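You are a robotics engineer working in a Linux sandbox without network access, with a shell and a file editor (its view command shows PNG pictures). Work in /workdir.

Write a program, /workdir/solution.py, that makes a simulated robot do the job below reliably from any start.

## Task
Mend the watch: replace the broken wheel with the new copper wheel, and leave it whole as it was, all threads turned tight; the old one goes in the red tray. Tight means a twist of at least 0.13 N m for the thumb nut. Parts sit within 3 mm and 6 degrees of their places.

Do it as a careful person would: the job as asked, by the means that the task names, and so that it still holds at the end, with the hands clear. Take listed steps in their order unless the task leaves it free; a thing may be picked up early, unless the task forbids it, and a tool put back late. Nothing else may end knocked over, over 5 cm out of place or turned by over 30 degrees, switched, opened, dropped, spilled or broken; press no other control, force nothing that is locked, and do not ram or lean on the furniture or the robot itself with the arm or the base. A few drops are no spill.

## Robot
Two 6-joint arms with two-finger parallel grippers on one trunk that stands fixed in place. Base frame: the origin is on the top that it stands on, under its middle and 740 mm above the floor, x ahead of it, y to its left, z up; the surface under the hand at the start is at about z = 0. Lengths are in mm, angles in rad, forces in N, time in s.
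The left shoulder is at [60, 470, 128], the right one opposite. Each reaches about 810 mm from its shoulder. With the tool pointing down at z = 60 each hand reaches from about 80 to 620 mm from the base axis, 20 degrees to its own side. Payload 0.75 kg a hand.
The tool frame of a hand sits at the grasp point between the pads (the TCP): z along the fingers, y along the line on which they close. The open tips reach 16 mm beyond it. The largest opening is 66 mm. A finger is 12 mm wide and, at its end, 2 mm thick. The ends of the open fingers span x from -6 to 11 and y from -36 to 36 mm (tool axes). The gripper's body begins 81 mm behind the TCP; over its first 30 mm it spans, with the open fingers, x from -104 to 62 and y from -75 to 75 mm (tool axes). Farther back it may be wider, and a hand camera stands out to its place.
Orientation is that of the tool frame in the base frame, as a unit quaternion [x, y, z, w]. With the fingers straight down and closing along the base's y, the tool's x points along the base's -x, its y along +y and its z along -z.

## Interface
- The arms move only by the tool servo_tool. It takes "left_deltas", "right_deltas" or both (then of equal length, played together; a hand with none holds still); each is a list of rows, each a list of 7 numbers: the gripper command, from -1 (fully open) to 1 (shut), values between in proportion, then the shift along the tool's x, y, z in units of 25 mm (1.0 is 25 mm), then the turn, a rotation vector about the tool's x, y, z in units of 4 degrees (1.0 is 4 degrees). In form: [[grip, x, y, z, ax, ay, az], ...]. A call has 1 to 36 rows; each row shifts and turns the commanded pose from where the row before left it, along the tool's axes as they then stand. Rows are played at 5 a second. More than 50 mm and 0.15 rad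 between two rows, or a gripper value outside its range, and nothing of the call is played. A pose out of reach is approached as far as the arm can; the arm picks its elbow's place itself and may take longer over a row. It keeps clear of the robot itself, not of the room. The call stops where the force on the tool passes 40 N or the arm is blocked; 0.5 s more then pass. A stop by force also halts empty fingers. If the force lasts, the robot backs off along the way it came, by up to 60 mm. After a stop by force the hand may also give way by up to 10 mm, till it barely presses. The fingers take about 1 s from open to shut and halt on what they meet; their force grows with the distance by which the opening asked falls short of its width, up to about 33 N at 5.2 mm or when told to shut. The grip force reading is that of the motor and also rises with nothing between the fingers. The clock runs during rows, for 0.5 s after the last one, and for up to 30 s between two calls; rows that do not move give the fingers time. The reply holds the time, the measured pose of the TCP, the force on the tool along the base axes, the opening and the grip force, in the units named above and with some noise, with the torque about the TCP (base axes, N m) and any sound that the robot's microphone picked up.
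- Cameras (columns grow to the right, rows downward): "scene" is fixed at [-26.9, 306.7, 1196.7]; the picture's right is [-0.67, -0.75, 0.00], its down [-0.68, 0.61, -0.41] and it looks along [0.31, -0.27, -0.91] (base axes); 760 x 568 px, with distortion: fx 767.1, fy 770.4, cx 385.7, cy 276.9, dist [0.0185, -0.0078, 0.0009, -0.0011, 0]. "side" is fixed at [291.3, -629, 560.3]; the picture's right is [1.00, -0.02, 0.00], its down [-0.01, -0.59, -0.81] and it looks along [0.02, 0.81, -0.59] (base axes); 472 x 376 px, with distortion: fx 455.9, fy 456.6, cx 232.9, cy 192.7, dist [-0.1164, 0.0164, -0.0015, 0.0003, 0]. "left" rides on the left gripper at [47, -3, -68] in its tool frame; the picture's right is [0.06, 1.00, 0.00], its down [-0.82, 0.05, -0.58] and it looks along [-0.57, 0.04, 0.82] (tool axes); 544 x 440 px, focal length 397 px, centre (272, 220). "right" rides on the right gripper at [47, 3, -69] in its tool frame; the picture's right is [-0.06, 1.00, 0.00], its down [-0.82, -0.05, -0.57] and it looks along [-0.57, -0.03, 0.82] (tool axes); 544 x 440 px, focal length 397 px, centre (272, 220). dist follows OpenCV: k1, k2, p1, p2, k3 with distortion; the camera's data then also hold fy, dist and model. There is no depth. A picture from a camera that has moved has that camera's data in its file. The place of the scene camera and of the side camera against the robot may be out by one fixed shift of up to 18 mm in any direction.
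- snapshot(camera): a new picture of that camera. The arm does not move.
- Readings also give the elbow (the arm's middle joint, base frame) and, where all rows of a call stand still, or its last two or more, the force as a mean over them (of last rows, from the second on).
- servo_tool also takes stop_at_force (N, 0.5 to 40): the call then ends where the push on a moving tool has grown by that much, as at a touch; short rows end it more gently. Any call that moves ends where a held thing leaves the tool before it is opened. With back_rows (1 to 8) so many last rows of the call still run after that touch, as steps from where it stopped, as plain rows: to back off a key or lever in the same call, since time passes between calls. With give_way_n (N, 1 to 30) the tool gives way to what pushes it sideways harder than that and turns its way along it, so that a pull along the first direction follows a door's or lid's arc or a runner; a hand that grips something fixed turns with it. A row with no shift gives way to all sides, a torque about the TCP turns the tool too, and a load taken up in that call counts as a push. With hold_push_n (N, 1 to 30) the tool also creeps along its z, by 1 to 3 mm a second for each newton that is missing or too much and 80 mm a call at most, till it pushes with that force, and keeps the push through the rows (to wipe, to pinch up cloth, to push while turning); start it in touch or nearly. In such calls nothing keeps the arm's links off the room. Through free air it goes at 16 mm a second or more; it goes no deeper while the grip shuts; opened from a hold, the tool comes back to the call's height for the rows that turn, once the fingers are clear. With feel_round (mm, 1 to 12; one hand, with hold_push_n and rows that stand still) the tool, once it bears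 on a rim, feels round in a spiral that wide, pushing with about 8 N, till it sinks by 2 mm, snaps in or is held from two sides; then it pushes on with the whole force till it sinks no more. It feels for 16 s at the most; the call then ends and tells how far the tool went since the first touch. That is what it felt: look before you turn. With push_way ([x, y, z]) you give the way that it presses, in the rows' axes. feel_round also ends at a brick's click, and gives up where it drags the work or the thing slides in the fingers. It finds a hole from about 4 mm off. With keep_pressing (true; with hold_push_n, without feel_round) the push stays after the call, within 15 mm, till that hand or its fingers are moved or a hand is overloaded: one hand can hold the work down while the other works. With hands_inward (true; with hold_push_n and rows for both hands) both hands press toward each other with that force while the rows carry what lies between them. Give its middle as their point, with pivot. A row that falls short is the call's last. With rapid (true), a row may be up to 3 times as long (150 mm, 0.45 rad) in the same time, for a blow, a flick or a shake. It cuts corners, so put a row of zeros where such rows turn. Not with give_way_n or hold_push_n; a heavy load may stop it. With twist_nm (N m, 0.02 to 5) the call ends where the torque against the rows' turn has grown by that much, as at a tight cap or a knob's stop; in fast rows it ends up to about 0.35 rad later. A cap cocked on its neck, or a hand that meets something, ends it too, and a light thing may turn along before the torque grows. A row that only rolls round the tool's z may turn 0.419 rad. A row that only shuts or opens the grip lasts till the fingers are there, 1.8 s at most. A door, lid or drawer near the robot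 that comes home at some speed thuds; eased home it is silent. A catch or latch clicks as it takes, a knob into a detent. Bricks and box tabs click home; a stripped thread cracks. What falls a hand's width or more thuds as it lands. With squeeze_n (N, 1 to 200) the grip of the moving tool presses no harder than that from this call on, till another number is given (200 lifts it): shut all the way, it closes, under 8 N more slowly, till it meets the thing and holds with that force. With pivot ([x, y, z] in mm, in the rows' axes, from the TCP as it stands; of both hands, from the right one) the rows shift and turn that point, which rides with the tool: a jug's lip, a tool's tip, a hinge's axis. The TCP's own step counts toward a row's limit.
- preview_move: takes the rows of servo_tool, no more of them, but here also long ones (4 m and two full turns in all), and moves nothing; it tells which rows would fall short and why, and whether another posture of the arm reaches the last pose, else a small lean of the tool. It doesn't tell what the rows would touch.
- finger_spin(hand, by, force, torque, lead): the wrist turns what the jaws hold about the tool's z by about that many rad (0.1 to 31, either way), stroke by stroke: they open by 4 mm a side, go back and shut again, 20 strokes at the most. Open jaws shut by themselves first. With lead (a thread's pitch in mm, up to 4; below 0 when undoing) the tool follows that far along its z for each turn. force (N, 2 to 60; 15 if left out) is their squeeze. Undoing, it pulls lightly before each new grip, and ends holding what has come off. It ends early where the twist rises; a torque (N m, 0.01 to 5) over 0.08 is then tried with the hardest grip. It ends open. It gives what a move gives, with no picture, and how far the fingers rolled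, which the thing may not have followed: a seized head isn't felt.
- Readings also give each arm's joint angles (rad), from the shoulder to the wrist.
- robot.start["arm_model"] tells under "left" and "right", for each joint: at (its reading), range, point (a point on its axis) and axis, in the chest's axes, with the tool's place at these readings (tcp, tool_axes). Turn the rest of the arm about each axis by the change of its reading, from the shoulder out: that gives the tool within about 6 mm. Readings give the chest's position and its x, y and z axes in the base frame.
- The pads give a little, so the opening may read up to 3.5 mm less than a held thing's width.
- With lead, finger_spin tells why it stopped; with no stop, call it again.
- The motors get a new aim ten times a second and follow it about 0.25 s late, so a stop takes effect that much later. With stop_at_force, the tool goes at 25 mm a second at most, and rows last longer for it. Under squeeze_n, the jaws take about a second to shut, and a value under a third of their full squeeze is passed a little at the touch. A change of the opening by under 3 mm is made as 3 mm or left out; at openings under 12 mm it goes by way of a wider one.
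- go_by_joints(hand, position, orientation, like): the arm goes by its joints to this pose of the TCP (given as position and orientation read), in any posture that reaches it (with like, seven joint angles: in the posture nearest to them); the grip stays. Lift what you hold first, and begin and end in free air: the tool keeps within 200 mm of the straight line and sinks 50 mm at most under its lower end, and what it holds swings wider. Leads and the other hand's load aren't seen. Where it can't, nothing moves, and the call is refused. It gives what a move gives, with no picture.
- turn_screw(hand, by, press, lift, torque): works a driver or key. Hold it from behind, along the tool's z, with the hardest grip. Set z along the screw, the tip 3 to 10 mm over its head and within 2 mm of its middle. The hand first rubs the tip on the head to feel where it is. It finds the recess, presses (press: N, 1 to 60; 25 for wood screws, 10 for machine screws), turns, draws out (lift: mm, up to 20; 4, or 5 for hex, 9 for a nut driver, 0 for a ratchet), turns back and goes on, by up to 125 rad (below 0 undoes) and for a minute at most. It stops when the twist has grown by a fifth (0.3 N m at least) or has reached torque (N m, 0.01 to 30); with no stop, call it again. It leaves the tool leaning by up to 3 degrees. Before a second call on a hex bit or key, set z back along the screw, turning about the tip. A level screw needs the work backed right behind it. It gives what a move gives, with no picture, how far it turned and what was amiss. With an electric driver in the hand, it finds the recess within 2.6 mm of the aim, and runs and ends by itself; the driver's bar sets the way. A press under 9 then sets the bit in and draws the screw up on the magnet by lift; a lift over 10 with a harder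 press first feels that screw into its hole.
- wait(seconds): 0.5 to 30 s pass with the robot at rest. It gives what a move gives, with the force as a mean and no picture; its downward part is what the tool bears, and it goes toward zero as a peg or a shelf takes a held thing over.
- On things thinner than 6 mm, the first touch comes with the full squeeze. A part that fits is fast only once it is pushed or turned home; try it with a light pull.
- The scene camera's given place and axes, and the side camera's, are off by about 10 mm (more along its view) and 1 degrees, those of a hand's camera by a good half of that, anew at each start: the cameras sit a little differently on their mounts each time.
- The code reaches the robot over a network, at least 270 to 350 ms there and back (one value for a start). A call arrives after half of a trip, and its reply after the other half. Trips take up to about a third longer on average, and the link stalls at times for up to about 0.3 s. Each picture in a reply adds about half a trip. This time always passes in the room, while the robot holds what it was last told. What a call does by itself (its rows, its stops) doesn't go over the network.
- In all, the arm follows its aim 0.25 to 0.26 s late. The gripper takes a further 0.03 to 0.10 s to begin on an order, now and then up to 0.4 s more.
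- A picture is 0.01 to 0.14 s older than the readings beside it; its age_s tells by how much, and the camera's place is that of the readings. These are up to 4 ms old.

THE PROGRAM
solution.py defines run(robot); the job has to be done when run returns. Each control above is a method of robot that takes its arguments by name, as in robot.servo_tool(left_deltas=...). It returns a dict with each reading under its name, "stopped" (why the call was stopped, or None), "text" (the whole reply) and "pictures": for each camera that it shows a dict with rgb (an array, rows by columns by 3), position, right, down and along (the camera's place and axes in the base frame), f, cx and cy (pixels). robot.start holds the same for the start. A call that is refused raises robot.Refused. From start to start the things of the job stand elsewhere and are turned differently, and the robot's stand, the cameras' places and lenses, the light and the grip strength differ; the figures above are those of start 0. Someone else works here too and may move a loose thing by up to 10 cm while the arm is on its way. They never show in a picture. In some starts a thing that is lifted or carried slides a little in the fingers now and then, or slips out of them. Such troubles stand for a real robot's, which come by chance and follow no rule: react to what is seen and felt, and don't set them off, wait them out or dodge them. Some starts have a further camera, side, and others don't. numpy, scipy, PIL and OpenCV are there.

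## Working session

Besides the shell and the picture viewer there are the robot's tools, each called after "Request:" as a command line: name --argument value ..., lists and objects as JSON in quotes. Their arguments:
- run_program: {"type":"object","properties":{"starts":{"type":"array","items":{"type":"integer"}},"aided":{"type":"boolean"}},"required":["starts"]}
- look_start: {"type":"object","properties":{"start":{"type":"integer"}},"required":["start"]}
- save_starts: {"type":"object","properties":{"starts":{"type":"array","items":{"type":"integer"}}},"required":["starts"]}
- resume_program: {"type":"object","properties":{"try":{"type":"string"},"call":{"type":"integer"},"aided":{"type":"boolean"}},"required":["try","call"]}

Start 0 reads:
time: 0.0
left_position: [363.1, 205.3, 218.6]
left_orientation: [0.002, 1.0, 0.004, -0.006]
left_contact_force: [-0.3, 0.1, 0.8]
left_wrist_torque: [0.0, -0.01, -0.01]
left_opening: 66.0
left_gripper_force: 0.1
left_joint angles: [0.717, 0.157, 0.0, 1.403, 0.002, 1.599, 0.714]
left_elbow: [139.0, 401.1, 415.0]
right_position: [278.2, -73.7, 266.2]
right_orientation: [-0.004, 1.0, -0.007, -0.004]
right_contact_force: [-0.1, -0.4, 0.2]
right_wrist_torque: [0.0, -0.01, 0.0]
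right_opening: 66.0
right_gripper_force: 0.1
right_joint angles: [1.066, 0.382, 0.0, 0.913, 0.003, 1.862, 1.059]
right_elbow: [141.0, -324.0, 384.0]
chest position: [0.1, 0.2, 127.9]
chest axes: [[1.0, 0.0004, 0.0], [-0.0004, 1.0, 0.0], [0.0, 0.0, 1.0]]
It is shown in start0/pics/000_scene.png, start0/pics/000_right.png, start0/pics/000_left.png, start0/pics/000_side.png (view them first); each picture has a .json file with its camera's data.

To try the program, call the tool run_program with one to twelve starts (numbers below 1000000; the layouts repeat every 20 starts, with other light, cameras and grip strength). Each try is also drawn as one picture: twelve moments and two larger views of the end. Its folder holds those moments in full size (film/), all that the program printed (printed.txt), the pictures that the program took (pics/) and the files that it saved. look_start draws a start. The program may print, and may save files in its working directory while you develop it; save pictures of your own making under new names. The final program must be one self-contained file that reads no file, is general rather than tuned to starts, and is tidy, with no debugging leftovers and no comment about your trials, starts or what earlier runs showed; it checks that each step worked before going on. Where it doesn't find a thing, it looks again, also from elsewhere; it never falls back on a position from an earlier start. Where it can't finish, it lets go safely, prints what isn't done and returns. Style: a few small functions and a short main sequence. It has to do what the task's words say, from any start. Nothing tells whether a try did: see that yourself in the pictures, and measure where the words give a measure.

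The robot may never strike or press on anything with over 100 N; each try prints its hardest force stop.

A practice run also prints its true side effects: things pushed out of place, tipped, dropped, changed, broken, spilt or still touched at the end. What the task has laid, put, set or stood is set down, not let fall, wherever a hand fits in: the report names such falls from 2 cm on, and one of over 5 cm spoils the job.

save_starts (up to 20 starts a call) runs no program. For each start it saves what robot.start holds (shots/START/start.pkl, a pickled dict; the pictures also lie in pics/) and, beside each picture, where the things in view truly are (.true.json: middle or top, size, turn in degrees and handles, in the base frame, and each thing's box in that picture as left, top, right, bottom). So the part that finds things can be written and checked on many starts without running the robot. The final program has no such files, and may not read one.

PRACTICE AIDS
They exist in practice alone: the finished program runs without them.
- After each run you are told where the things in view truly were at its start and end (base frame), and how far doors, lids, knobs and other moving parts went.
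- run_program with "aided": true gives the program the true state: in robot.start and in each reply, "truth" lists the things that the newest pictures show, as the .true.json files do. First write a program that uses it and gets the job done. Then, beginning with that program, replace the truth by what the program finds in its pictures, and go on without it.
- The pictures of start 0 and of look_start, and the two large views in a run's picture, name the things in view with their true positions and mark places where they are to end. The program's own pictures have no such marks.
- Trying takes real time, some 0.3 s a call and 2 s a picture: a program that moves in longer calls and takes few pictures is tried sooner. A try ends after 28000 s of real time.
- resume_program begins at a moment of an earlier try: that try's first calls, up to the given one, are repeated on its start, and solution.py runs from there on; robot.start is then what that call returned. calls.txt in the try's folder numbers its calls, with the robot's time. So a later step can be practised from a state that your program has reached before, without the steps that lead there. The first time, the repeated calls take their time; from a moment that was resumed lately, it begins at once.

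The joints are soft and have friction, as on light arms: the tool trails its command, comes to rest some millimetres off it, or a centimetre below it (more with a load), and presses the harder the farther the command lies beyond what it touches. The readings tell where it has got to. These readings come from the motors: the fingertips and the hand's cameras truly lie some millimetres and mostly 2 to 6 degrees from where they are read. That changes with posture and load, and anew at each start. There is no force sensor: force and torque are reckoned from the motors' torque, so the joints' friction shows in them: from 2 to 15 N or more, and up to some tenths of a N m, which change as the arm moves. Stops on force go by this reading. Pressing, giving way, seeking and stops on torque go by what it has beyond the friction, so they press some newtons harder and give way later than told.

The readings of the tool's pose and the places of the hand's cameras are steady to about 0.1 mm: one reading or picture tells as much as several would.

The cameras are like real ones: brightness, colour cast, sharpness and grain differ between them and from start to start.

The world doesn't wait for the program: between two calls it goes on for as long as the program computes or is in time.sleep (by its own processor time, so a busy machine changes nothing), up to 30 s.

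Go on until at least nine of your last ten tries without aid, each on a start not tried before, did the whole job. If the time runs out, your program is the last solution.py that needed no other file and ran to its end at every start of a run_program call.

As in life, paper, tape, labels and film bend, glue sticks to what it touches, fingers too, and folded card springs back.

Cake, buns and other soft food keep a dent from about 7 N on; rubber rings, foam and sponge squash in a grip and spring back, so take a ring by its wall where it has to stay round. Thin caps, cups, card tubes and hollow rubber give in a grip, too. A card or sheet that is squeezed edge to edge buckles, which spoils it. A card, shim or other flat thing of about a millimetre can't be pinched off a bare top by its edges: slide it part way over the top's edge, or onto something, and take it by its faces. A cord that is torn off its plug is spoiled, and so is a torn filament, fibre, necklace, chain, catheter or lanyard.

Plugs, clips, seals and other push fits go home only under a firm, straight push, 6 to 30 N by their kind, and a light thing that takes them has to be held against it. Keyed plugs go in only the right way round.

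```bash
cd /workdir; ls -laR . | head -50; nproc; python3 -c "import cv2, scipy, numpy; print(cv2.__version__, scipy.__version__, numpy.__version__)"
```

```text
.:
total 16
drwxr-xr-x  4 agent agent 4096 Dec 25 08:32 .
drwxr-xr-x 22 root  root  4096 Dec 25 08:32 ..
drwxr-xr-x  2 agent agent 4096 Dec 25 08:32 pics
drwxr-xr-x  3 agent agent 4096 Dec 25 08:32 start0

./pics:
total 8
drwxr-xr-x 2 agent agent 4096 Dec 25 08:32 .
drwxr-xr-x 4 agent agent 4096 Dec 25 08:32 ..

./start0:
total 12
drwxr-xr-x 3 agent agent 4096 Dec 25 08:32 .
drwxr-xr-x 4 agent agent 4096 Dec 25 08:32 ..
drwxr-xr-x 2 agent agent 4096 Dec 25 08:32 pics

./start0/pics:
total 1520
drwxr-xr-x 2 agent agent   4096 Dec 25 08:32 .
drwxr-xr-x 3 agent agent   4096 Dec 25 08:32 ..
-rw-r--r-- 1 agent agent    194 Jan  1  1970 000_left.json
-rw-r--r-- 1 agent agent 296468 Jan  1  1970 000_left.png
-rw-r--r-- 1 agent agent    197 Jan  1  1970 000_right.json
-rw-r--r-- 1 agent agent 377972 Jan  1  1970 000_right.png
-rw-r--r-- 1 agent agent    274 Jan  1  1970 000_scene.json
-rw-r--r-- 1 agent agent 600835 Jan  1  1970 000_scene.png
-rw-r--r-- 1 agent agent    274 Jan  1  1970 000_side.json
-rw-r--r-- 1 agent agent 248267 Jan  1  1970 000_side.png
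2
4.12.0 1.16.1 2.3.5
```

View /workdir/start0/pics/000_scene.png

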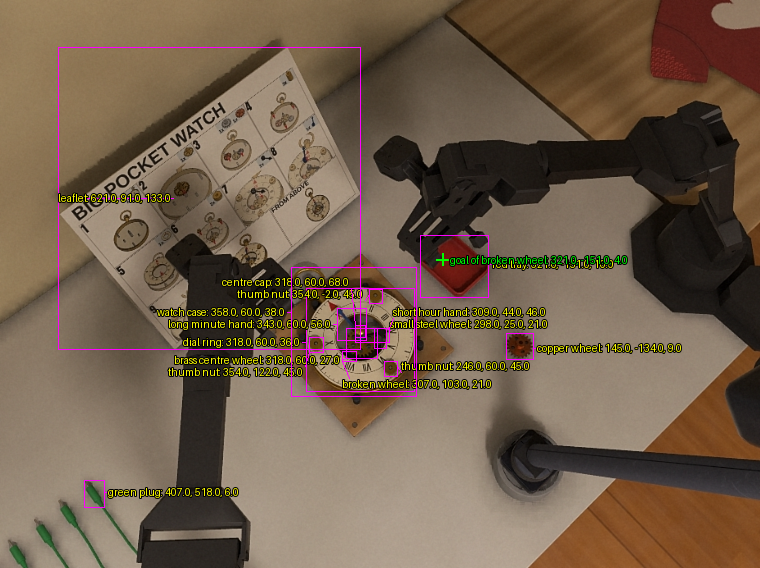

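View /workdir/start0/pics/000_right.png

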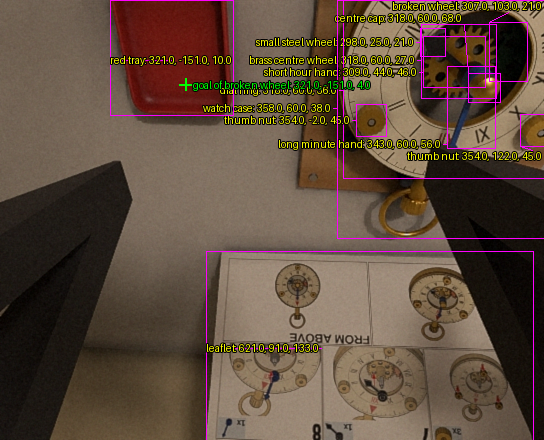

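View /workdir/start0/pics/000_left.png

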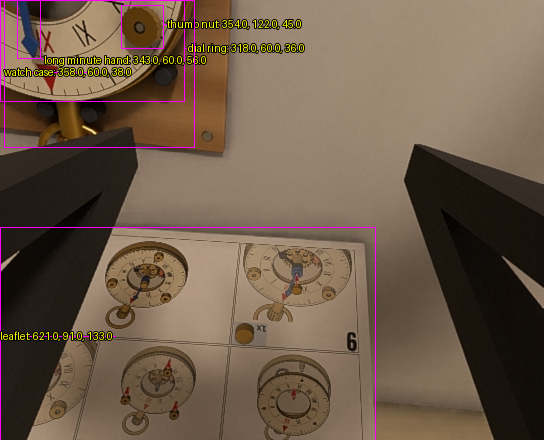

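View /workdir/start0/pics/000_side.png

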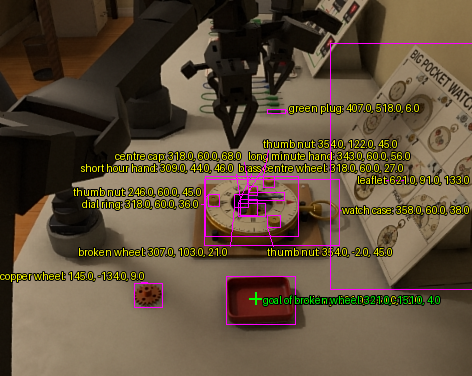

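Request:
save_starts --starts '[0,1,2,3,4,5,6,7,8,9,10,11,12,13,14,15,16,17,18,19]'

```text
shots/0: start.pkl, pics/000_scene.true.json, pics/000_right.true.json, pics/000_left.true.json, pics/000_side.true.json
shots/1: start.pkl, pics/000_scene.true.json, pics/000_right.true.json, pics/000_left.true.json, pics/000_side.true.json
shots/2: start.pkl, pics/000_scene.true.json, pics/000_right.true.json, pics/000_left.true.json, pics/000_side.true.json
shots/3: start.pkl, pics/000_scene.true.json, pics/000_right.true.json, pics/000_left.true.json, pics/000_side.true.json
shots/4: start.pkl, pics/000_scene.true.json, pics/000_right.true.json, pics/000_left.true.json, pics/000_side.true.json
shots/5: start.pkl, pics/000_scene.true.json, pics/000_right.true.json, pics/000_left.true.json, pics/000_side.true.json
shots/6: start.pkl, pics/000_scene.true.json, pics/000_right.true.json, pics/000_left.true.json, pics/000_side.true.json
shots/7: start.pkl, pics/000_scene.true.json, pics/000_right.true.json, pics/000_left.true.json, pics/000_side.true.json
shots/8: start.pkl, pics/000_scene.true.json, pics/000_right.true.json, pics/000_left.true.json, pics/000_side.true.json
shots/9: start.pkl, pics/000_scene.true.json, pics/000_right.true.json, pics/000_left.true.json, pics/000_side.true.json
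shots/10: start.pkl, pics/000_scene.true.json, pics/000_right.true.json, pics/000_left.true.json, pics/000_side.true.json
shots/11: start.pkl, pics/000_scene.true.json, pics/000_right.true.json, pics/000_left.true.json, pics/000_side.true.json
shots/12: start.pkl, pics/000_scene.true.json, pics/000_right.true.json, pics/000_left.true.json, pics/000_side.true.json
shots/13: start.pkl, pics/000_scene.true.json, pics/000_right.true.json, pics/000_left.true.json, pics/000_side.true.json
shots/14: start.pkl, pics/000_scene.true.json, pics/000_right.true.json, pics/000_left.true.json, pics/000_side.true.json
shots/15: start.pkl, pics/000_scene.true.json, pics/000_right.true.json, pics/000_left.true.json, pics/000_side.true.json
shots/16: start.pkl, pics/000_scene.true.json, pics/000_right.true.json, pics/000_left.true.json, pics/000_side.true.json
shots/17: start.pkl, pics/000_scene.true.json, pics/000_right.true.json, pics/000_left.true.json, pics/000_side.true.json
shots/18: start.pkl, pics/000_scene.true.json, pics/000_right.true.json, pics/000_left.true.json, pics/000_side.true.json
shots/19: start.pkl, pics/000_scene.true.json, pics/000_right.true.json, pics/000_left.true.json, pics/000_side.true.json
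```

```bash
cd /workdir; cat start0/pics/*.json; ls shots shots/0 shots/0/pics
```

```text
{"position": [317.4, 201.2, 286.6], "right": [-0.0563, 0.9983, 0.0089], "down": [0.8224, 0.0413, 0.5674], "along": [0.566, 0.0392, -0.8234], "f": 397.0, "cx": 272.0, "cy": 220.0, "age_s": 0.086}{"position": [232.1, -71.2, 335.8], "right": [0.0539, 0.9985, -0.0143], "down": [0.8212, -0.0361, 0.5695], "along": [0.5681, -0.0425, -0.8219], "f": 397.0, "cx": 272.0, "cy": 220.0, "age_s": 0.065}{"position": [-26.9, 306.7, 1196.7], "right": [-0.6652, -0.7467, 0.0], "down": [-0.6802, 0.6059, -0.4125], "along": [0.308, -0.2744, -0.911], "f": 767.1, "cx": 385.7, "cy": 276.9, "fy": 770.4, "dist": [0.0185, -0.0078, 0.0009, -0.0011, 0], "model": "radial", "age_s": 0.082}{"position": [291.3, -629.0, 560.3], "right": [0.9998, -0.0197, 0.0], "down": [-0.0116, -0.5867, -0.8098], "along": [0.016, 0.8096, -0.5868], "f": 455.9, "cx": 232.9, "cy": 192.7, "fy": 456.6, "dist": [-0.1164, 0.0164, -0.0015, 0.0003, 0], "model": "radial", "age_s": 0.077}shots:
0
1
10
11
12
13
14
15
16
17
18
19
2
3
4
5
6
7
8
9

shots/0:
pics
start.pkl

shots/0/pics:
000_left.json
000_left.png
000_left.true.json
000_right.json
000_right.png
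000_right.true.json
000_scene.json
000_scene.png
000_scene.true.json
000_side.json
000_side.png
000_side.true.json
```

```bash
cd /workdir; cat shots/0/pics/000_scene.true.json; echo; python3 -c "
import pickle
d=pickle.load(open('shots/0/start.pkl','rb'))
for k,v in d.items():
    if k=='pictures':
        for c,p in v.items(): print(c,{a:(b.shape if hasattr(b,'shape') else b) for a,b in p.items()})
    else: print(k,':',v)
"
```

```text
{"time_s": 0.0, "things": [{"name": "brass centre wheel", "centre": [318.0, 60.0, 27.0], "size": [52.0, 52.0, 29.0], "yaw": -90.0, "tilt": 0, "foot_top_z": [12.0, 41.0], "box": [346, 328, 377, 358]}, {"name": "copper wheel", "centre": [145.0, -134.0, 9.0], "size": [44.0, 44.0, 17.0], "yaw": -156.0, "tilt": 0, "foot_top_z": [0.0, 17.0], "box": [506, 333, 533, 359]}, {"name": "small steel wheel", "centre": [298.0, 25.0, 21.0], "size": [36.0, 36.0, 17.0], "yaw": 71.0, "tilt": 0, "foot_top_z": [12.0, 29.0], "box": [374, 328, 386, 348]}, {"name": "dial ring", "centre": [318.0, 60.0, 36.0], "size": [171.0, 173.0, 8.0], "yaw": -90.0, "tilt": 0, "foot_top_z": [32.0, 40.0], "box": [306, 288, 414, 391]}, {"name": "short hour hand", "centre": [309.0, 44.0, 46.0], "size": [19.0, 55.0, 10.0], "yaw": 150.0, "tilt": 0, "foot_top_z": [41.0, 51.0], "box": [355, 328, 389, 342]}, {"name": "long minute hand", "centre": [343.0, 60.0, 56.0], "size": [19.0, 68.0, 10.0], "yaw": -90.0, "tilt": 0, "foot_top_z": [51.0, 61.0], "box": [337, 308, 366, 340]}, {"name": "thumb nut", "centre": [354.0, -2.0, 45.0], "size": [21.0, 21.0, 10.0], "yaw": -90.0, "tilt": 0, "foot_top_z": [40.0, 50.0], "box": [369, 289, 382, 303]}, {"name": "thumb nut", "centre": [354.0, 122.0, 45.0], "size": [21.0, 21.0, 10.0], "yaw": -90.0, "tilt": 0, "foot_top_z": [40.0, 50.0], "box": [309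, 337, 323, 352]}, {"name": "thumb nut", "centre": [246.0, 60.0, 45.0], "size": [21.0, 21.0, 10.0], "yaw": -90.0, "tilt": 0, "foot_top_z": [40.0, 50.0], "box": [384, 361, 397, 376]}, {"name": "centre cap", "centre": [318.0, 60.0, 68.0], "size": [16.0, 16.0, 12.0], "yaw": -90.0, "tilt": 0, "foot_top_z": [62.0, 74.0], "box": [355, 325, 365, 337]}, {"name": "broken wheel", "centre": [307.0, 103.0, 21.0], "size": [44.0, 44.0, 17.0], "yaw": -66.0, "tilt": 0, "foot_top_z": [12.0, 29.0], "box": [342, 351, 356, 361]}, {"name": "watch scrap", "top": [321.0, -151.0, 4.0], "size": [94.0, 74.0], "yaw": 2.0}, {"name": "watch case", "centre": [358.0, 60.0, 38.0], "size": [178.0, 258.0, 60.0], "yaw": -90.0, "tilt": 0, "foot_top_z": [8.0, 68.0], "box": [291, 267, 416, 396]}, {"name": "red tray", "centre": [321.0, -151.0, 10.0], "size": [100.0, 80.0, 20.0], "yaw": 2.0, "tilt": 0, "foot_top_z": [0.0, 20.0], "box": [420, 235, 488, 297]}, {"name": "leaflet", "centre": [621.0, 91.0, 133.0], "size": [420.0, 193.0, 265.0], "yaw": -87.0, "tilt": 0, "foot_top_z": [0.0, 265.0], "box": [58, 47, 360, 349]}, {"name": "green plug", "centre": [407.0, 518.0, 6.0], "size": [12.0, 12.0, 50.0], "yaw": -90.0, "tilt": 90, "foot_top_z": [0.0, 12.0], "box": [84, 480, 104, 507]}]}
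stopped : None
text : time: 0.0
left_position: [363.1, 205.3, 218.6]
left_orientation: [0.002, 1.0, 0.004, -0.006]
left_contact_force: [-0.3, 0.1, 0.8]
left_wrist_torque: [0.0, -0.01, -0.01]
left_opening: 66.0
left_gripper_force: 0.1
left_joint angles: [0.717, 0.157, 0.0, 1.403, 0.002, 1.599, 0.714]
left_elbow: [139.0, 401.1, 415.0]
right_position: [278.2, -73.7, 266.2]
right_orientation: [-0.004, 1.0, -0.007, -0.004]
right_contact_force: [-0.1, -0.4, 0.2]
right_wrist_torque: [0.0, -0.01, 0.0]
right_opening: 66.0
right_gripper_force: 0.1
right_joint angles: [1.066, 0.382, 0.0, 0.913, 0.003, 1.862, 1.059]
right_elbow: [141.0, -324.0, 384.0]
chest position: [0.1, 0.2, 127.9]
chest axes: [[1.0, 0.0004, 0.0], [-0.0004, 1.0, 0.0], [0.0, 0.0, 1.0]]
time : 0.0
left_position : [363.1, 205.3, 218.6]
left_orientation : [0.002, 1.0, 0.004, -0.006]
left_contact_force : [-0.3, 0.1, 0.8]
left_wrist_torque : [0.0, -0.01, -0.01]
left_opening : 66.0
left_gripper_force : 0.1
left_joint angles : [0.717, 0.157, 0.0, 1.403, 0.002, 1.599, 0.714]
left_elbow : [139.0, 401.1, 415.0]
right_position : [278.2, -73.7, 266.2]
right_orientation : [-0.004, 1.0, -0.007, -0.004]
right_contact_force : [-0.1, -0.4, 0.2]
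right_wrist_torque : [0.0, -0.01, 0.0]
right_opening : 66.0
right_gripper_force : 0.1
right_joint angles : [1.066, 0.382, 0.0, 0.913, 0.003, 1.862, 1.059]
right_elbow : [141.0, -324.0, 384.0]
chest position : [0.1, 0.2, 127.9]
chest axes : [[1.0, 0.0004, 0.0], [-0.0004, 1.0, 0.0], [0.0, 0.0, 1.0]]
scene {'position': (3,), 'right': (3,), 'down': (3,), 'along': (3,), 'f': 767.1, 'cx': 385.7, 'cy': 276.9, 'fy': 770.4, 'dist': (5,), 'model': 'radial', 'age_s': 0.082, 'rgb': (568, 760, 3)}
right {'position': (3,), 'right': (3,), 'down': (3,), 'along': (3,), 'f': 397.0, 'cx': 272.0, 'cy': 220.0, 'age_s': 0.065, 'rgb': (440, 544, 3)}
left {'position': (3,), 'right': (3,), 'down': (3,), 'along': (3,), 'f': 397.0, 'cx': 272.0, 'cy': 220.0, 'age_s': 0.086, 'rgb': (440, 544, 3)}
side {'position': (3,), 'right': (3,), 'down': (3,), 'along': (3,), 'f': 455.9, 'cx': 232.9, 'cy': 192.7, 'fy': 456.6, 'dist': (5,), 'model': 'radial', 'age_s': 0.077, 'rgb': (376, 472, 3)}
arm_model : {'left': {'at': [0.71733, 0.15656, 0.0, 1.40272, 0.00122, 1.59785, 0.71314], 'range': [[-3.05433, 3.05433], [-1.81514, 1.22173], [0.0, 0.0], [0.03491, 3.10669], [-3.05433, 3.05433], [-1.8326, 2.19911], [-3.05433, 3.05433]], 'point': [[60.0, 470.0, -48.0], [60.0, 470.0, 0.0], [60.0, 470.0, 0.0], [139.6, 400.6, 287.1], [290.3, 269.1, 289.4], [365.6, 203.3, 290.5], [364.3, 204.3, 185.8]], 'axis': [[0.0, 0.0, -1.0], [0.6574, 0.7535, 0.0], [0.0, 0.0, 0.0], [0.6574, 0.7535, 0.0], [-0.7535, 0.6574, -0.0115], [0.6574, 0.7535, -0.0012], [0.0125, -0.0094, 0.9999]], 'slides': [False, False, False, False, False, False, False], 'tcp': [363.2, 205.2, 90.8], 'tool_axes': [[-0.9999, 0.0035, 0.0118], [0.0036, 1.0, 0.0093], [-0.0117, 0.0094, -0.9999]]}, 'right': {'at': [1.06622, 0.38153, 0.0, 0.91368, 0.00262, 1.86296, 1.06029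], 'range': [[-3.05433, 3.05433], [-1.81514, 1.22173], [0.0, 0.0], [0.03491, 3.10669], [-3.05433, 3.05433], [-1.8326, 2.19911], [-3.05433, 3.05433]], 'point': [[60.0, -470.0, -48.0], [60.0, -470.0, 0.0], [60.0, -470.0, 0.0], [140.7, -323.8, 256.3], [233.8, -155.4, 310.7], [280.3, -71.1, 337.9], [279.2, -72.5, 233.2]], 'axis': [[0.0, 0.0, 1.0], [-0.8754, 0.4835, 0.0], [0.0, 0.0, 0.0], [-0.8754, 0.4835, 0.0], [0.4652, 0.8423, 0.2721], [-0.8757, 0.4828, 0.0026], [-0.0103, -0.0132, -0.9999]], 'slides': [False, False, False, False, False, False, False], 'tcp': [278.3, -73.8, 138.2], 'tool_axes': [[-0.9999, -0.0059, 0.0096], [-0.006, 0.9999, -0.0132], [-0.0095, -0.0132, -0.9999]]}}
```

```bash
cd /workdir; mkdir -p v; python3 -c "
from PIL import Image
im=Image.open('shots/0/pics/000_scene.png')
im.crop((50,30,560,450)).resize((1530,1260),Image.LANCZOS).save('v/a.png')
W=Image.new('RGB',(5*380,4*284))
for i in range(20):
    W.paste(Image.open(f'shots/{i}/pics/000_scene.png').resize((380,284)),((i%5)*380,(i//5)*284))
W.save('v/b.png')
"
```

```text
(no output)
```

View /workdir/v/a.png

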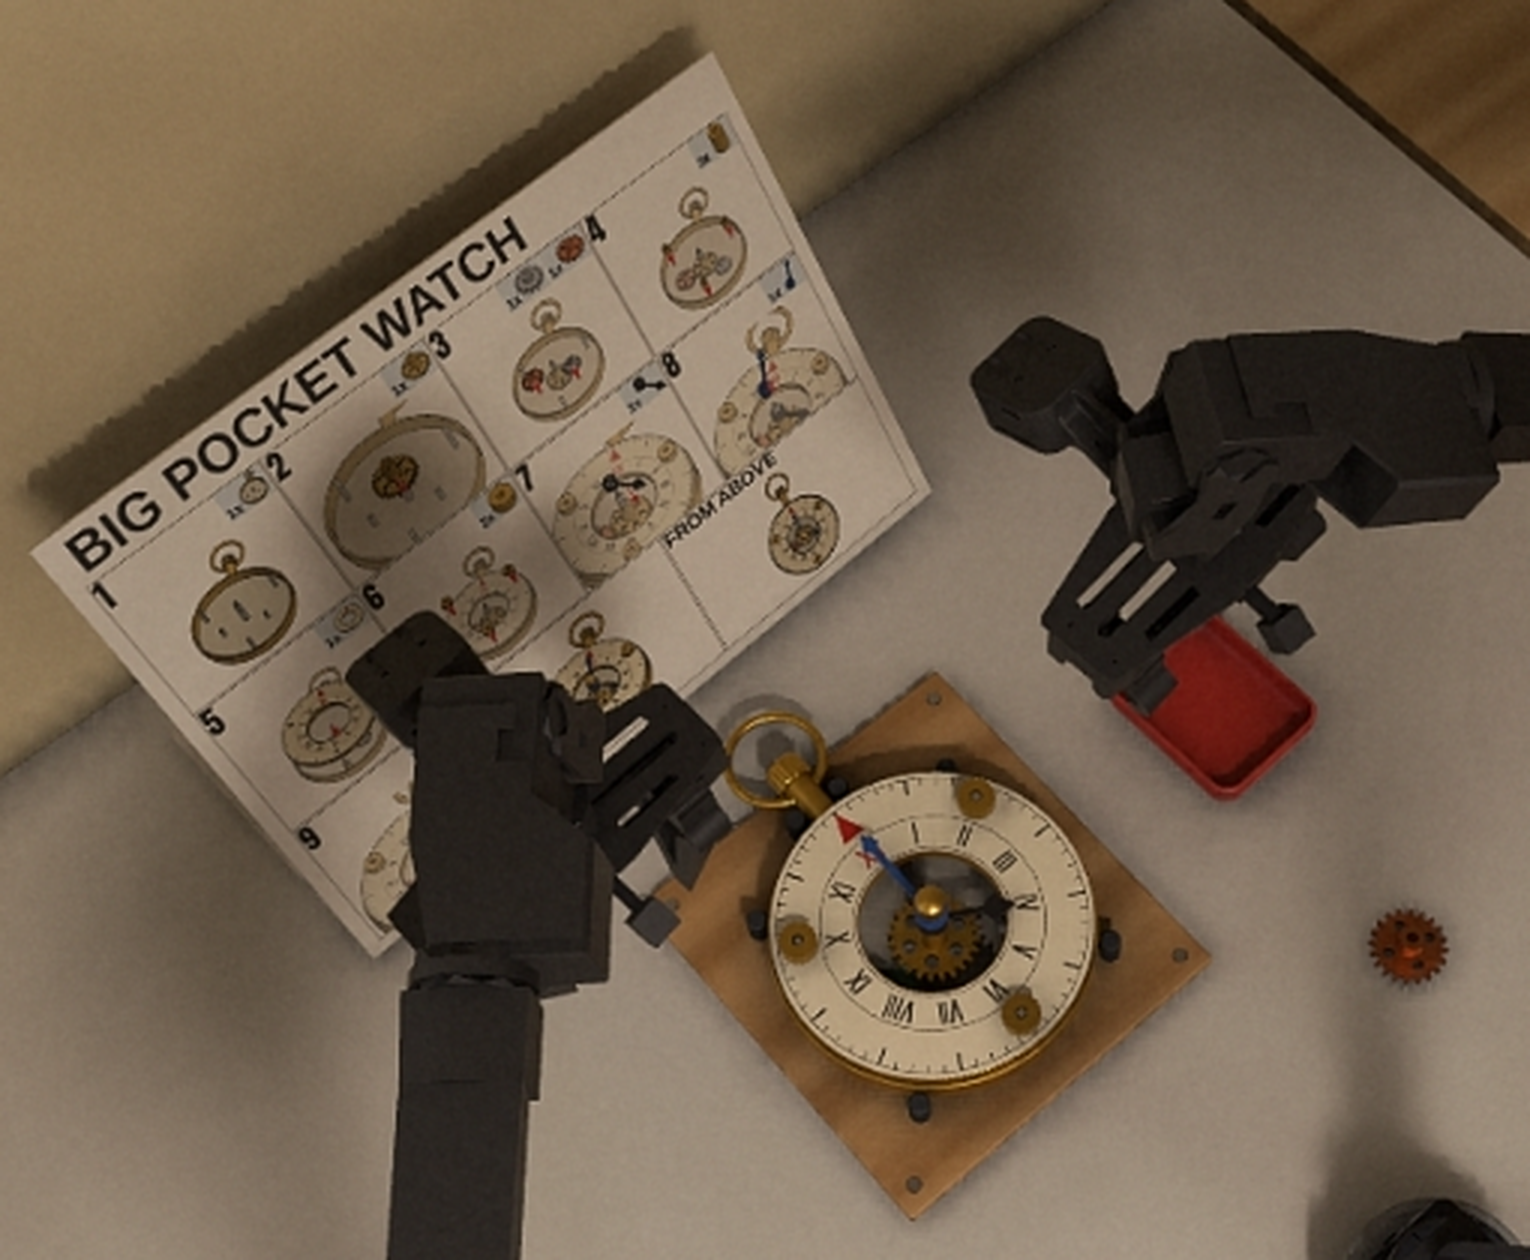

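View /workdir/v/b.png

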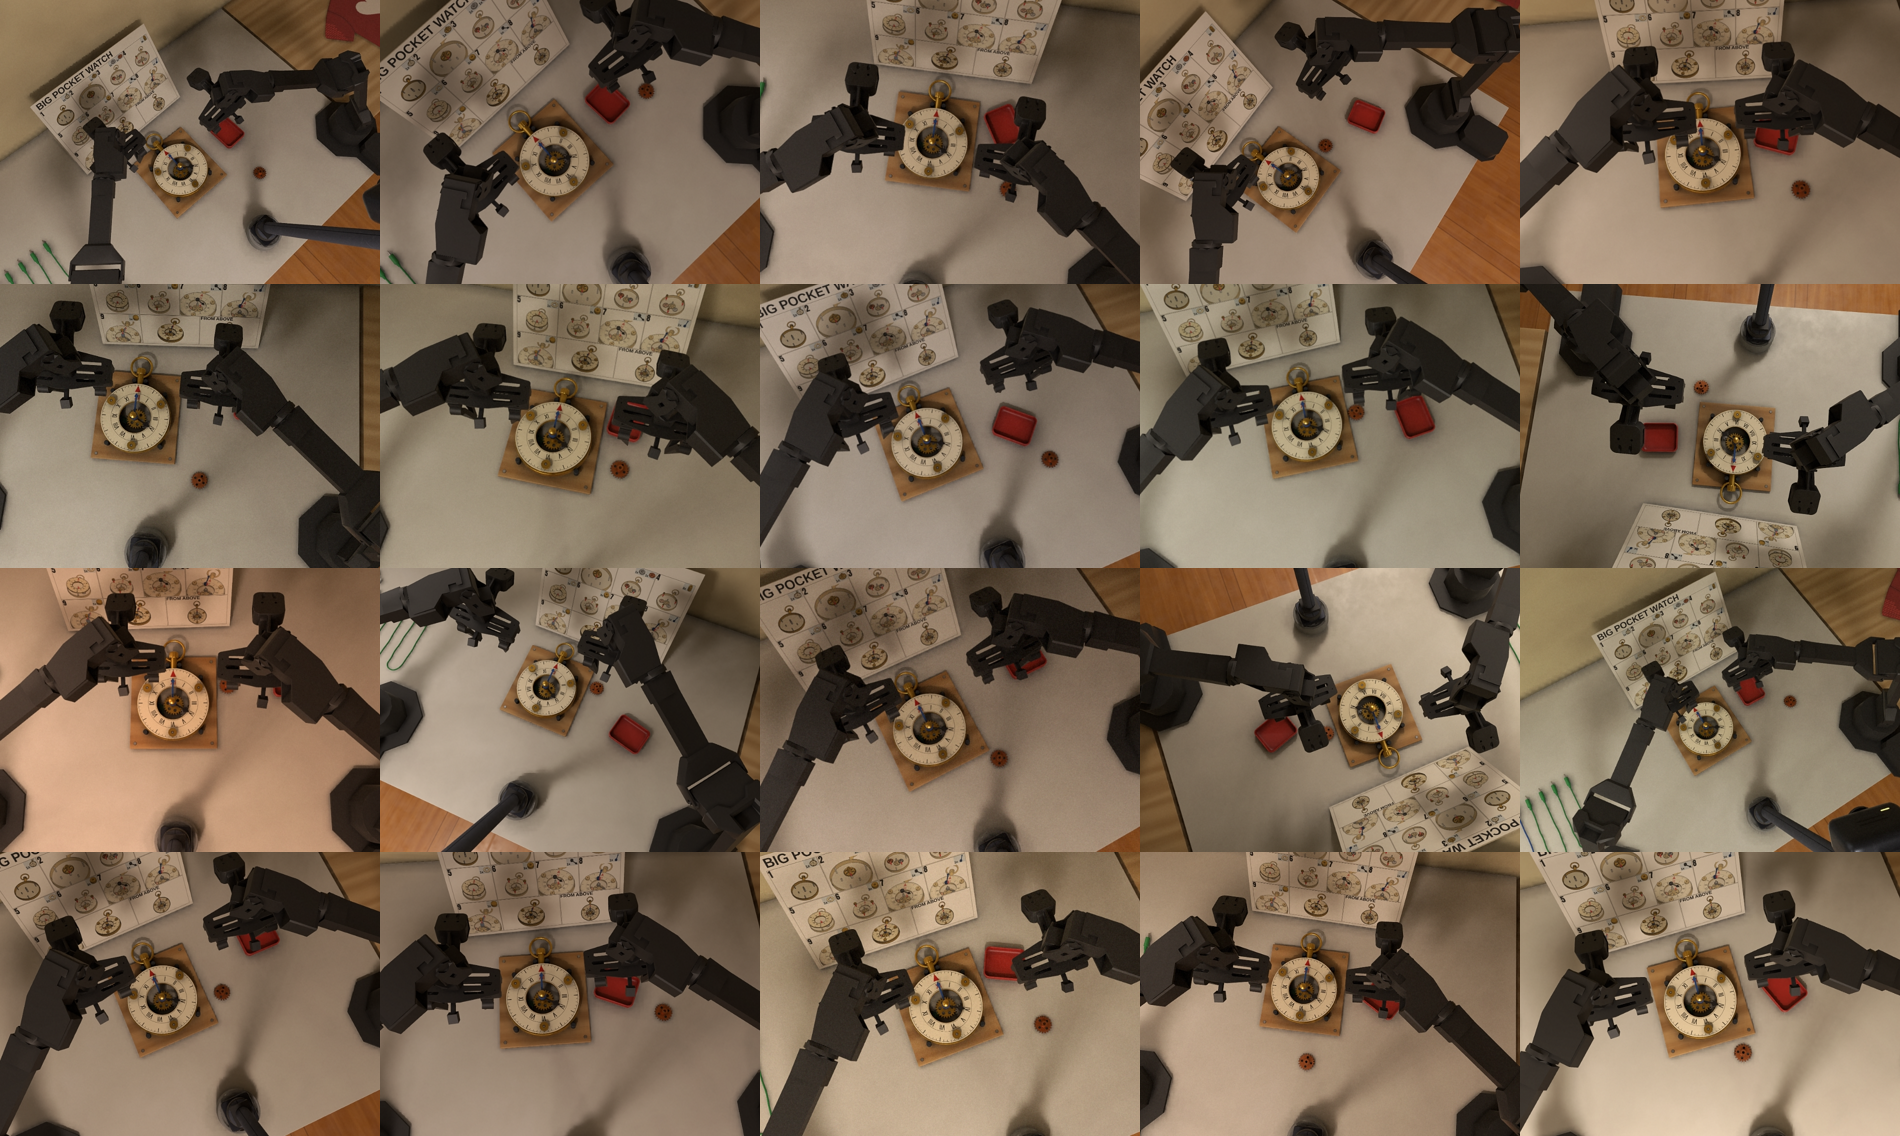

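```bash
cd /workdir; python3 -c "
import json,glob,pickle,numpy as np
for i in range(20):
    T={}
    for f in glob.glob(f'shots/{i}/pics/*.true.json'):
        for t in json.load(open(f))['things']:
            T[(t['name'],tuple(t.get('centre',t.get('top'))))]=t
    c=[t for t in T.values() if t['name']=='dial ring'][0]
    d=pickle.load(open(f'shots/{i}/start.pkl','rb'))
    print(i,'dial',c['centre'],c['yaw'],'L',d['left_position'],'R',d['right_position'],list(d['pictures']), d['arm_model']['left']['point'][0], d['chest position'])
    s=''
    for t in sorted(T.values(),key=lambda t:t['name']):
        if t['name'] in('dial ring','watch scrap','green plug','watch case'):continue
        p=np.array(t.get('centre',t.get('top')))
        if t['name'] in('copper wheel','red tray','leaflet'): s+=f\" {t['name'][:6]} {p.astype(int).tolist()} {t['yaw']:.0f};\"
        else:
            q=p[:2]-c['centre'][:2]
            s+=f\" {t['name'][:7]} r{np.hypot(*q):.0f} a{(np.degrees(np.arctan2(q[1],q[0]))-c['yaw']-90+180)%360-180:.0f} y{(t['yaw']-c['yaw']+180)%360-180:.0f};\"
    print('   ',s)
"
```

```text
0 dial [318.0, 60.0, 36.0] -90.0 L [363.1, 205.3, 218.6] R [278.2, -73.7, 266.2] ['scene', 'right', 'left', 'side'] [60.0, 470.0, -48.0] [0.1, 0.2, 127.9]
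     brass c r0 a0 y0; broken  r44 a104 y24; centre  r0 a0 y0; copper [145, -134, 9] -156; leafle [621, 91, 133] -87; long mi r25 a0 y0; red tr [321, -151, 10] 2; short h r18 a-119 y-120; small s r40 a-120 y161; thumb n r72 a-60 y0; thumb n r72 a60 y0; thumb n r72 a-180 y0;
1 dial [318.0, -40.0, 36.0] -90.0 L [340.2, 91.5, 218.1] R [338.1, -246.3, 272.0] ['scene', 'right', 'left', 'side'] [60.0, 470.0, -48.0] [0.1, 0.2, 127.9]
     brass c r0 a0 y0; broken  r44 a104 y24; centre  r0 a0 y0; copper [295, -345, 9] -26; leafle [615, -65, 133] -88; long mi r25 a0 y0; red tr [342, -245, 10] 4; short h r18 a-119 y-120; small s r40 a-120 y161; thumb n r72 a-60 y0; thumb n r72 a60 y0; thumb n r72 a-180 y0;
2 dial [368.0, 10.0, 36.0] -90.0 L [329.8, 124.3, 239.3] R [316.9, -154.2, 218.6] ['scene', 'right', 'left', 'side'] [60.0, 470.0, -48.0] [-0.1, 0.1, 128.0]
     brass c r0 a0 y0; broken  r44 a104 y24; centre  r0 a0 y0; copper [278, -196, 9] 112; leafle [656, -17, 133] -89; long mi r25 a0 y0; red tr [437, -167, 10] 30; short h r18 a-119 y-120; small s r40 a-120 y161; thumb n r72 a-60 y0; thumb n r73 a60 y0; thumb n r72 a-180 y0;
3 dial [318.0, -40.0, 36.0] -90.0 L [343.7, 78.6, 217.6] R [332.8, -252.5, 262.2] ['scene', 'right', 'left', 'side'] [60.0, 470.0, -48.0] [0.0, -0.2, 128.0]Traceback (most recent call last):
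  File "<string>", line 18, in <module>
    s+=f" {t['name'][:7]} r{np.hypot(*q):.0f} a{(np.degrees(np.arctan2(q[1],q[0]))-c['yaw']-90+180)%360-180:.0f} y{(t['yaw']-c['yaw']+180)%360-180:.0f};"
                                                                                                                    ~^^^^^^^
KeyError: 'yaw'
```

```bash
cd /workdir; python3 -c "
import json,glob,pickle,numpy as np
for i in range(20):
    T={}
    for f in glob.glob(f'shots/{i}/pics/*.true.json'):
        for t in json.load(open(f))['things']:
            T[(t['name'],tuple(t.get('centre',t.get('top',[]))))]=t
    c=[t for t in T.values() if t['name']=='dial ring'][0]
    d=pickle.load(open(f'shots/{i}/start.pkl','rb'))
    s=''
    for t in sorted(T.values(),key=lambda t:t['name']):
        if t['name'] in('dial ring','watch scrap','green plug','watch case','thumb nut','centre cap','brass centre wheel','long minute hand'):continue
        p=np.array(t.get('centre',t.get('top')))
        if 'yaw' not in t: s+=str(t); continue
        if t['name'] in('copper wheel','red tray','leaflet'): s+=f\" {t['name'][:3]} {p[:2].astype(int).tolist()} {t['yaw']:.0f};\"
        else:
            q=p[:2]-c['centre'][:2]
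            s+=f\" {t['name'][:3]} r{np.hypot(*q):.0f} a{(np.degrees(np.arctan2(q[1],q[0]))-c['yaw']-90+180)%360-180:.0f};\"
    print(i,c['centre'],c['yaw'],len(d['pictures']),s, d['pictures']['scene']['position'].astype(int))
"
```

```text
0 [318.0, 60.0, 36.0] -90.0 4  bro r44 a104; cop [145, -134] -156; lea [621, 91] -87; red [321, -151] 2; sho r18 a-119; sma r40 a-120; [ -26  306 1196]
1 [318.0, -40.0, 36.0] -90.0 4  bro r44 a104; cop [295, -345] -26; lea [615, -65] -88; red [342, -245] 4; sho r18 a-119; sma r40 a-120; [234 -42 930]
2 [368.0, 10.0, 36.0] -90.0 4  bro r44 a104; cop [278, -196] 112; lea [656, -17] -89; red [437, -167] 30; sho r18 a-119; sma r40 a-120; [251 -30 911]
3 [318.0, -40.0, 36.0] -90.0 4  bro r44 a104; cop [292, -183] -106;{'name': 'green lead', 'centre': [286.0, 440.0, 2.0], 'corners': [[202.0, 457.0, 2.0], [201.0, 427.0, 2.0], [384.0, 418.0, 6.0], [384.0, 462.0, 6.0]], 'top_z': 6.0} lea [625, -24] -87; red [243, -328] -168; sho r18 a-119; sma r40 a-120; [149  29 959]
4 [368.0, 60.0, 36.0] -90.0 4  bro r44 a104; cop [270, -157] -91; lea [670, 55] -93; red [404, -121] 68; sho r18 a-119; sma r40 a-120; [ 87  53 886]
5 [318.0, 60.0, 36.0] -90.0 4  bro r44 a104; cop [175, -114] -162; lea [624, -31] -87; red [378, -240] -90; sho r18 a-119; sma r40 a-120; [166 -88 906]
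6 [368.0, 60.0, 36.0] -90.0 4  bro r44 a104; cop [331, -104] -159;{'name': 'green lead', 'centre': [336.0, 540.0, 2.0], 'corners': [[252.0, 557.0, 2.0], [251.0, 527.0, 2.0], [434.0, 518.0, 6.0], [434.0, 562.0, 6.0]], 'top_z': 6.0} lea [654, 1] -89; red [455, -103] 171; sho r18 a-119; sma r40 a-120; [ 61 -74 843]
7 [318.0, 60.0, 36.0] -90.0 4  bro r44 a104; cop [171, -212] 27; lea [607, 108] -88; red [281, -163] -133; sho r18 a-119; sma r40 a-120; [ 59  94 932]
8 [368.0, 10.0, 36.0] -90.0 4  bro r44 a104; cop [385, -121] 9; lea [675, 92] -87; red [340, -261] -173; sho r18 a-119; sma r40 a-120; [107  -3 950]
9 [318.0, -40.0, 36.0] -90.0 4  bro r44 a104; cop [167, -148] -21; lea [611, -71] -93; red [322, -250] 95; sho r18 a-119; sma r40 a-120; [419 -88 918]
10 [318.0, 10.0, 36.0] -90.0 4  bro r44 a104; cop [369, -126] 108; lea [617, 79] -88; red [378, -290] -90; sho r18 a-119; sma r40 a-120; [153 -51 972]
11 [318.0, 60.0, 36.0] -90.0 4  bro r44 a104; cop [386, -75] 96; lea [608, -20] -90; red [287, -215] -104; sho r18 a-119; sma r40 a-120; [  37 -130  885]
12 [318.0, 10.0, 36.0] -90.0 4  bro r44 a104; cop [182, -109] 20; lea [616, 29] -91; red [378, -290] -90; sho r18 a-119; sma r40 a-120; [ 95  49 936]
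13 [318.0, 60.0, 36.0] -90.0 4  bro r44 a104; cop [332, -76] -5;{'name': 'green lead', 'centre': [286.0, 540.0, 2.0], 'corners': [[202.0, 557.0, 2.0], [201.0, 527.0, 2.0], [384.0, 518.0, 6.0], [384.0, 562.0, 6.0]], 'top_z': 6.0} lea [609, 74] -88; red [278, -206] -70; sho r18 a-119; sma r40 a-120; [389 -77 953]
14 [318.0, 10.0, 36.0] -90.0 4  bro r44 a104; cop [260, -285] -69; lea [608, -30] -89; red [368, -187] -2; sho r18 a-119; sma r40 a-120; [ -24  158 1211]
15 [318.0, 60.0, 36.0] -90.0 4  bro r44 a104; cop [279, -90] -174; lea [628, 91] -88; red [378, -240] -90; sho r18 a-119; sma r40 a-120; [129  70 949]
16 [368.0, 60.0, 36.0] -90.0 4  bro r44 a104; cop [320, -231] -120; lea [661, 56] -88; red [389, -122] -113; sho r18 a-119; sma r40 a-120; [ 90  11 901]
17 [368.0, 60.0, 36.0] -90.0 4  bro r44 a104; cop [249, -147] -116; lea [663, 109] -91; red [422, -115] 65; sho r18 a-119; sma r40 a-120; [186 128 923]
18 [368.0, 60.0, 36.0] -90.0 4  bro r44 a104; cop [183, 30] -143; lea [677, 32] -92; red [374, -155] 58; sho r18 a-119; sma r40 a-120; [182 -17 919]
19 [368.0, 60.0, 36.0] -90.0 4  bro r44 a104; cop [224, -6] 107; lea [659, 97] -89; red [347, -146] 23; sho r18 a-119; sma r40 a-120; [179  67 932]
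```

```bash
cd /workdir; python3 -c "
from PIL import Image
W=Image.new('RGB',(4*544,3*440))
for k,i in enumerate([0,2,4,6,11,13]):
    W.paste(Image.open(f'shots/{i}/pics/000_left.png'),((k%2)*1088,(k//2)*440))
    W.paste(Image.open(f'shots/{i}/pics/000_right.png'),((k%2)*1088+544,(k//2)*440))
W.save('v/b.png')
"; cat shots/0/pics/000_right.true.json | head -c 1500
```

```text
{"time_s": 0.0, "things": [{"name": "brass centre wheel", "centre": [318.0, 60.0, 27.0], "size": [52.0, 52.0, 29.0], "yaw": -90.0, "tilt": 0, "foot_top_z": [12.0, 41.0], "box": [421, 24, 496, 98]}, {"name": "copper wheel", "centre": [145.0, -134.0, 9.0], "size": [44.0, 44.0, 17.0], "yaw": -156.0, "tilt": 0, "foot_top_z": [0.0, 17.0]}, {"name": "small steel wheel", "centre": [298.0, 25.0, 21.0], "size": [36.0, 36.0, 17.0], "yaw": 71.0, "tilt": 0, "foot_top_z": [12.0, 29.0], "box": [420, 28, 445, 56]}, {"name": "dial ring", "centre": [318.0, 60.0, 36.0], "size": [171.0, 173.0, 8.0], "yaw": -90.0, "tilt": 0, "foot_top_z": [32.0, 40.0], "box": [343, 0, 544, 178]}, {"name": "short hour hand", "centre": [309.0, 44.0, 46.0], "size": [19.0, 55.0, 10.0], "yaw": 150.0, "tilt": 0, "foot_top_z": [41.0, 51.0], "box": [423, 36, 485, 87]}, {"name": "long minute hand", "centre": [343.0, 60.0, 56.0], "size": [19.0, 68.0, 10.0], "yaw": -90.0, "tilt": 0, "foot_top_z": [51.0, 61.0], "box": [447, 66, 495, 148]}, {"name": "thumb nut", "centre": [354.0, -2.0, 45.0], "size": [21.0, 21.0, 10.0], "yaw": -90.0, "tilt": 0, "foot_top_z": [40.0, 50.0], "box": [356, 104, 386, 136]}, {"name": "thumb nut", "centre": [354.0, 122.0, 45.0], "size": [21.0, 21.0, 10.0], "yaw": -90.0, "tilt": 0, "foot_top_z": [40.0, 50.0], "box": [520, 114, 544, 146]}, {"name": "thumb nut", "centre": [246.0, 60.0, 45.0], "size": [21.0, 21.0, 10.0],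 "yaw": -90.0, "tilt": 0, "foot_top_z": [40.0, 50.0]}, {"name": "centre cap", "centr
```

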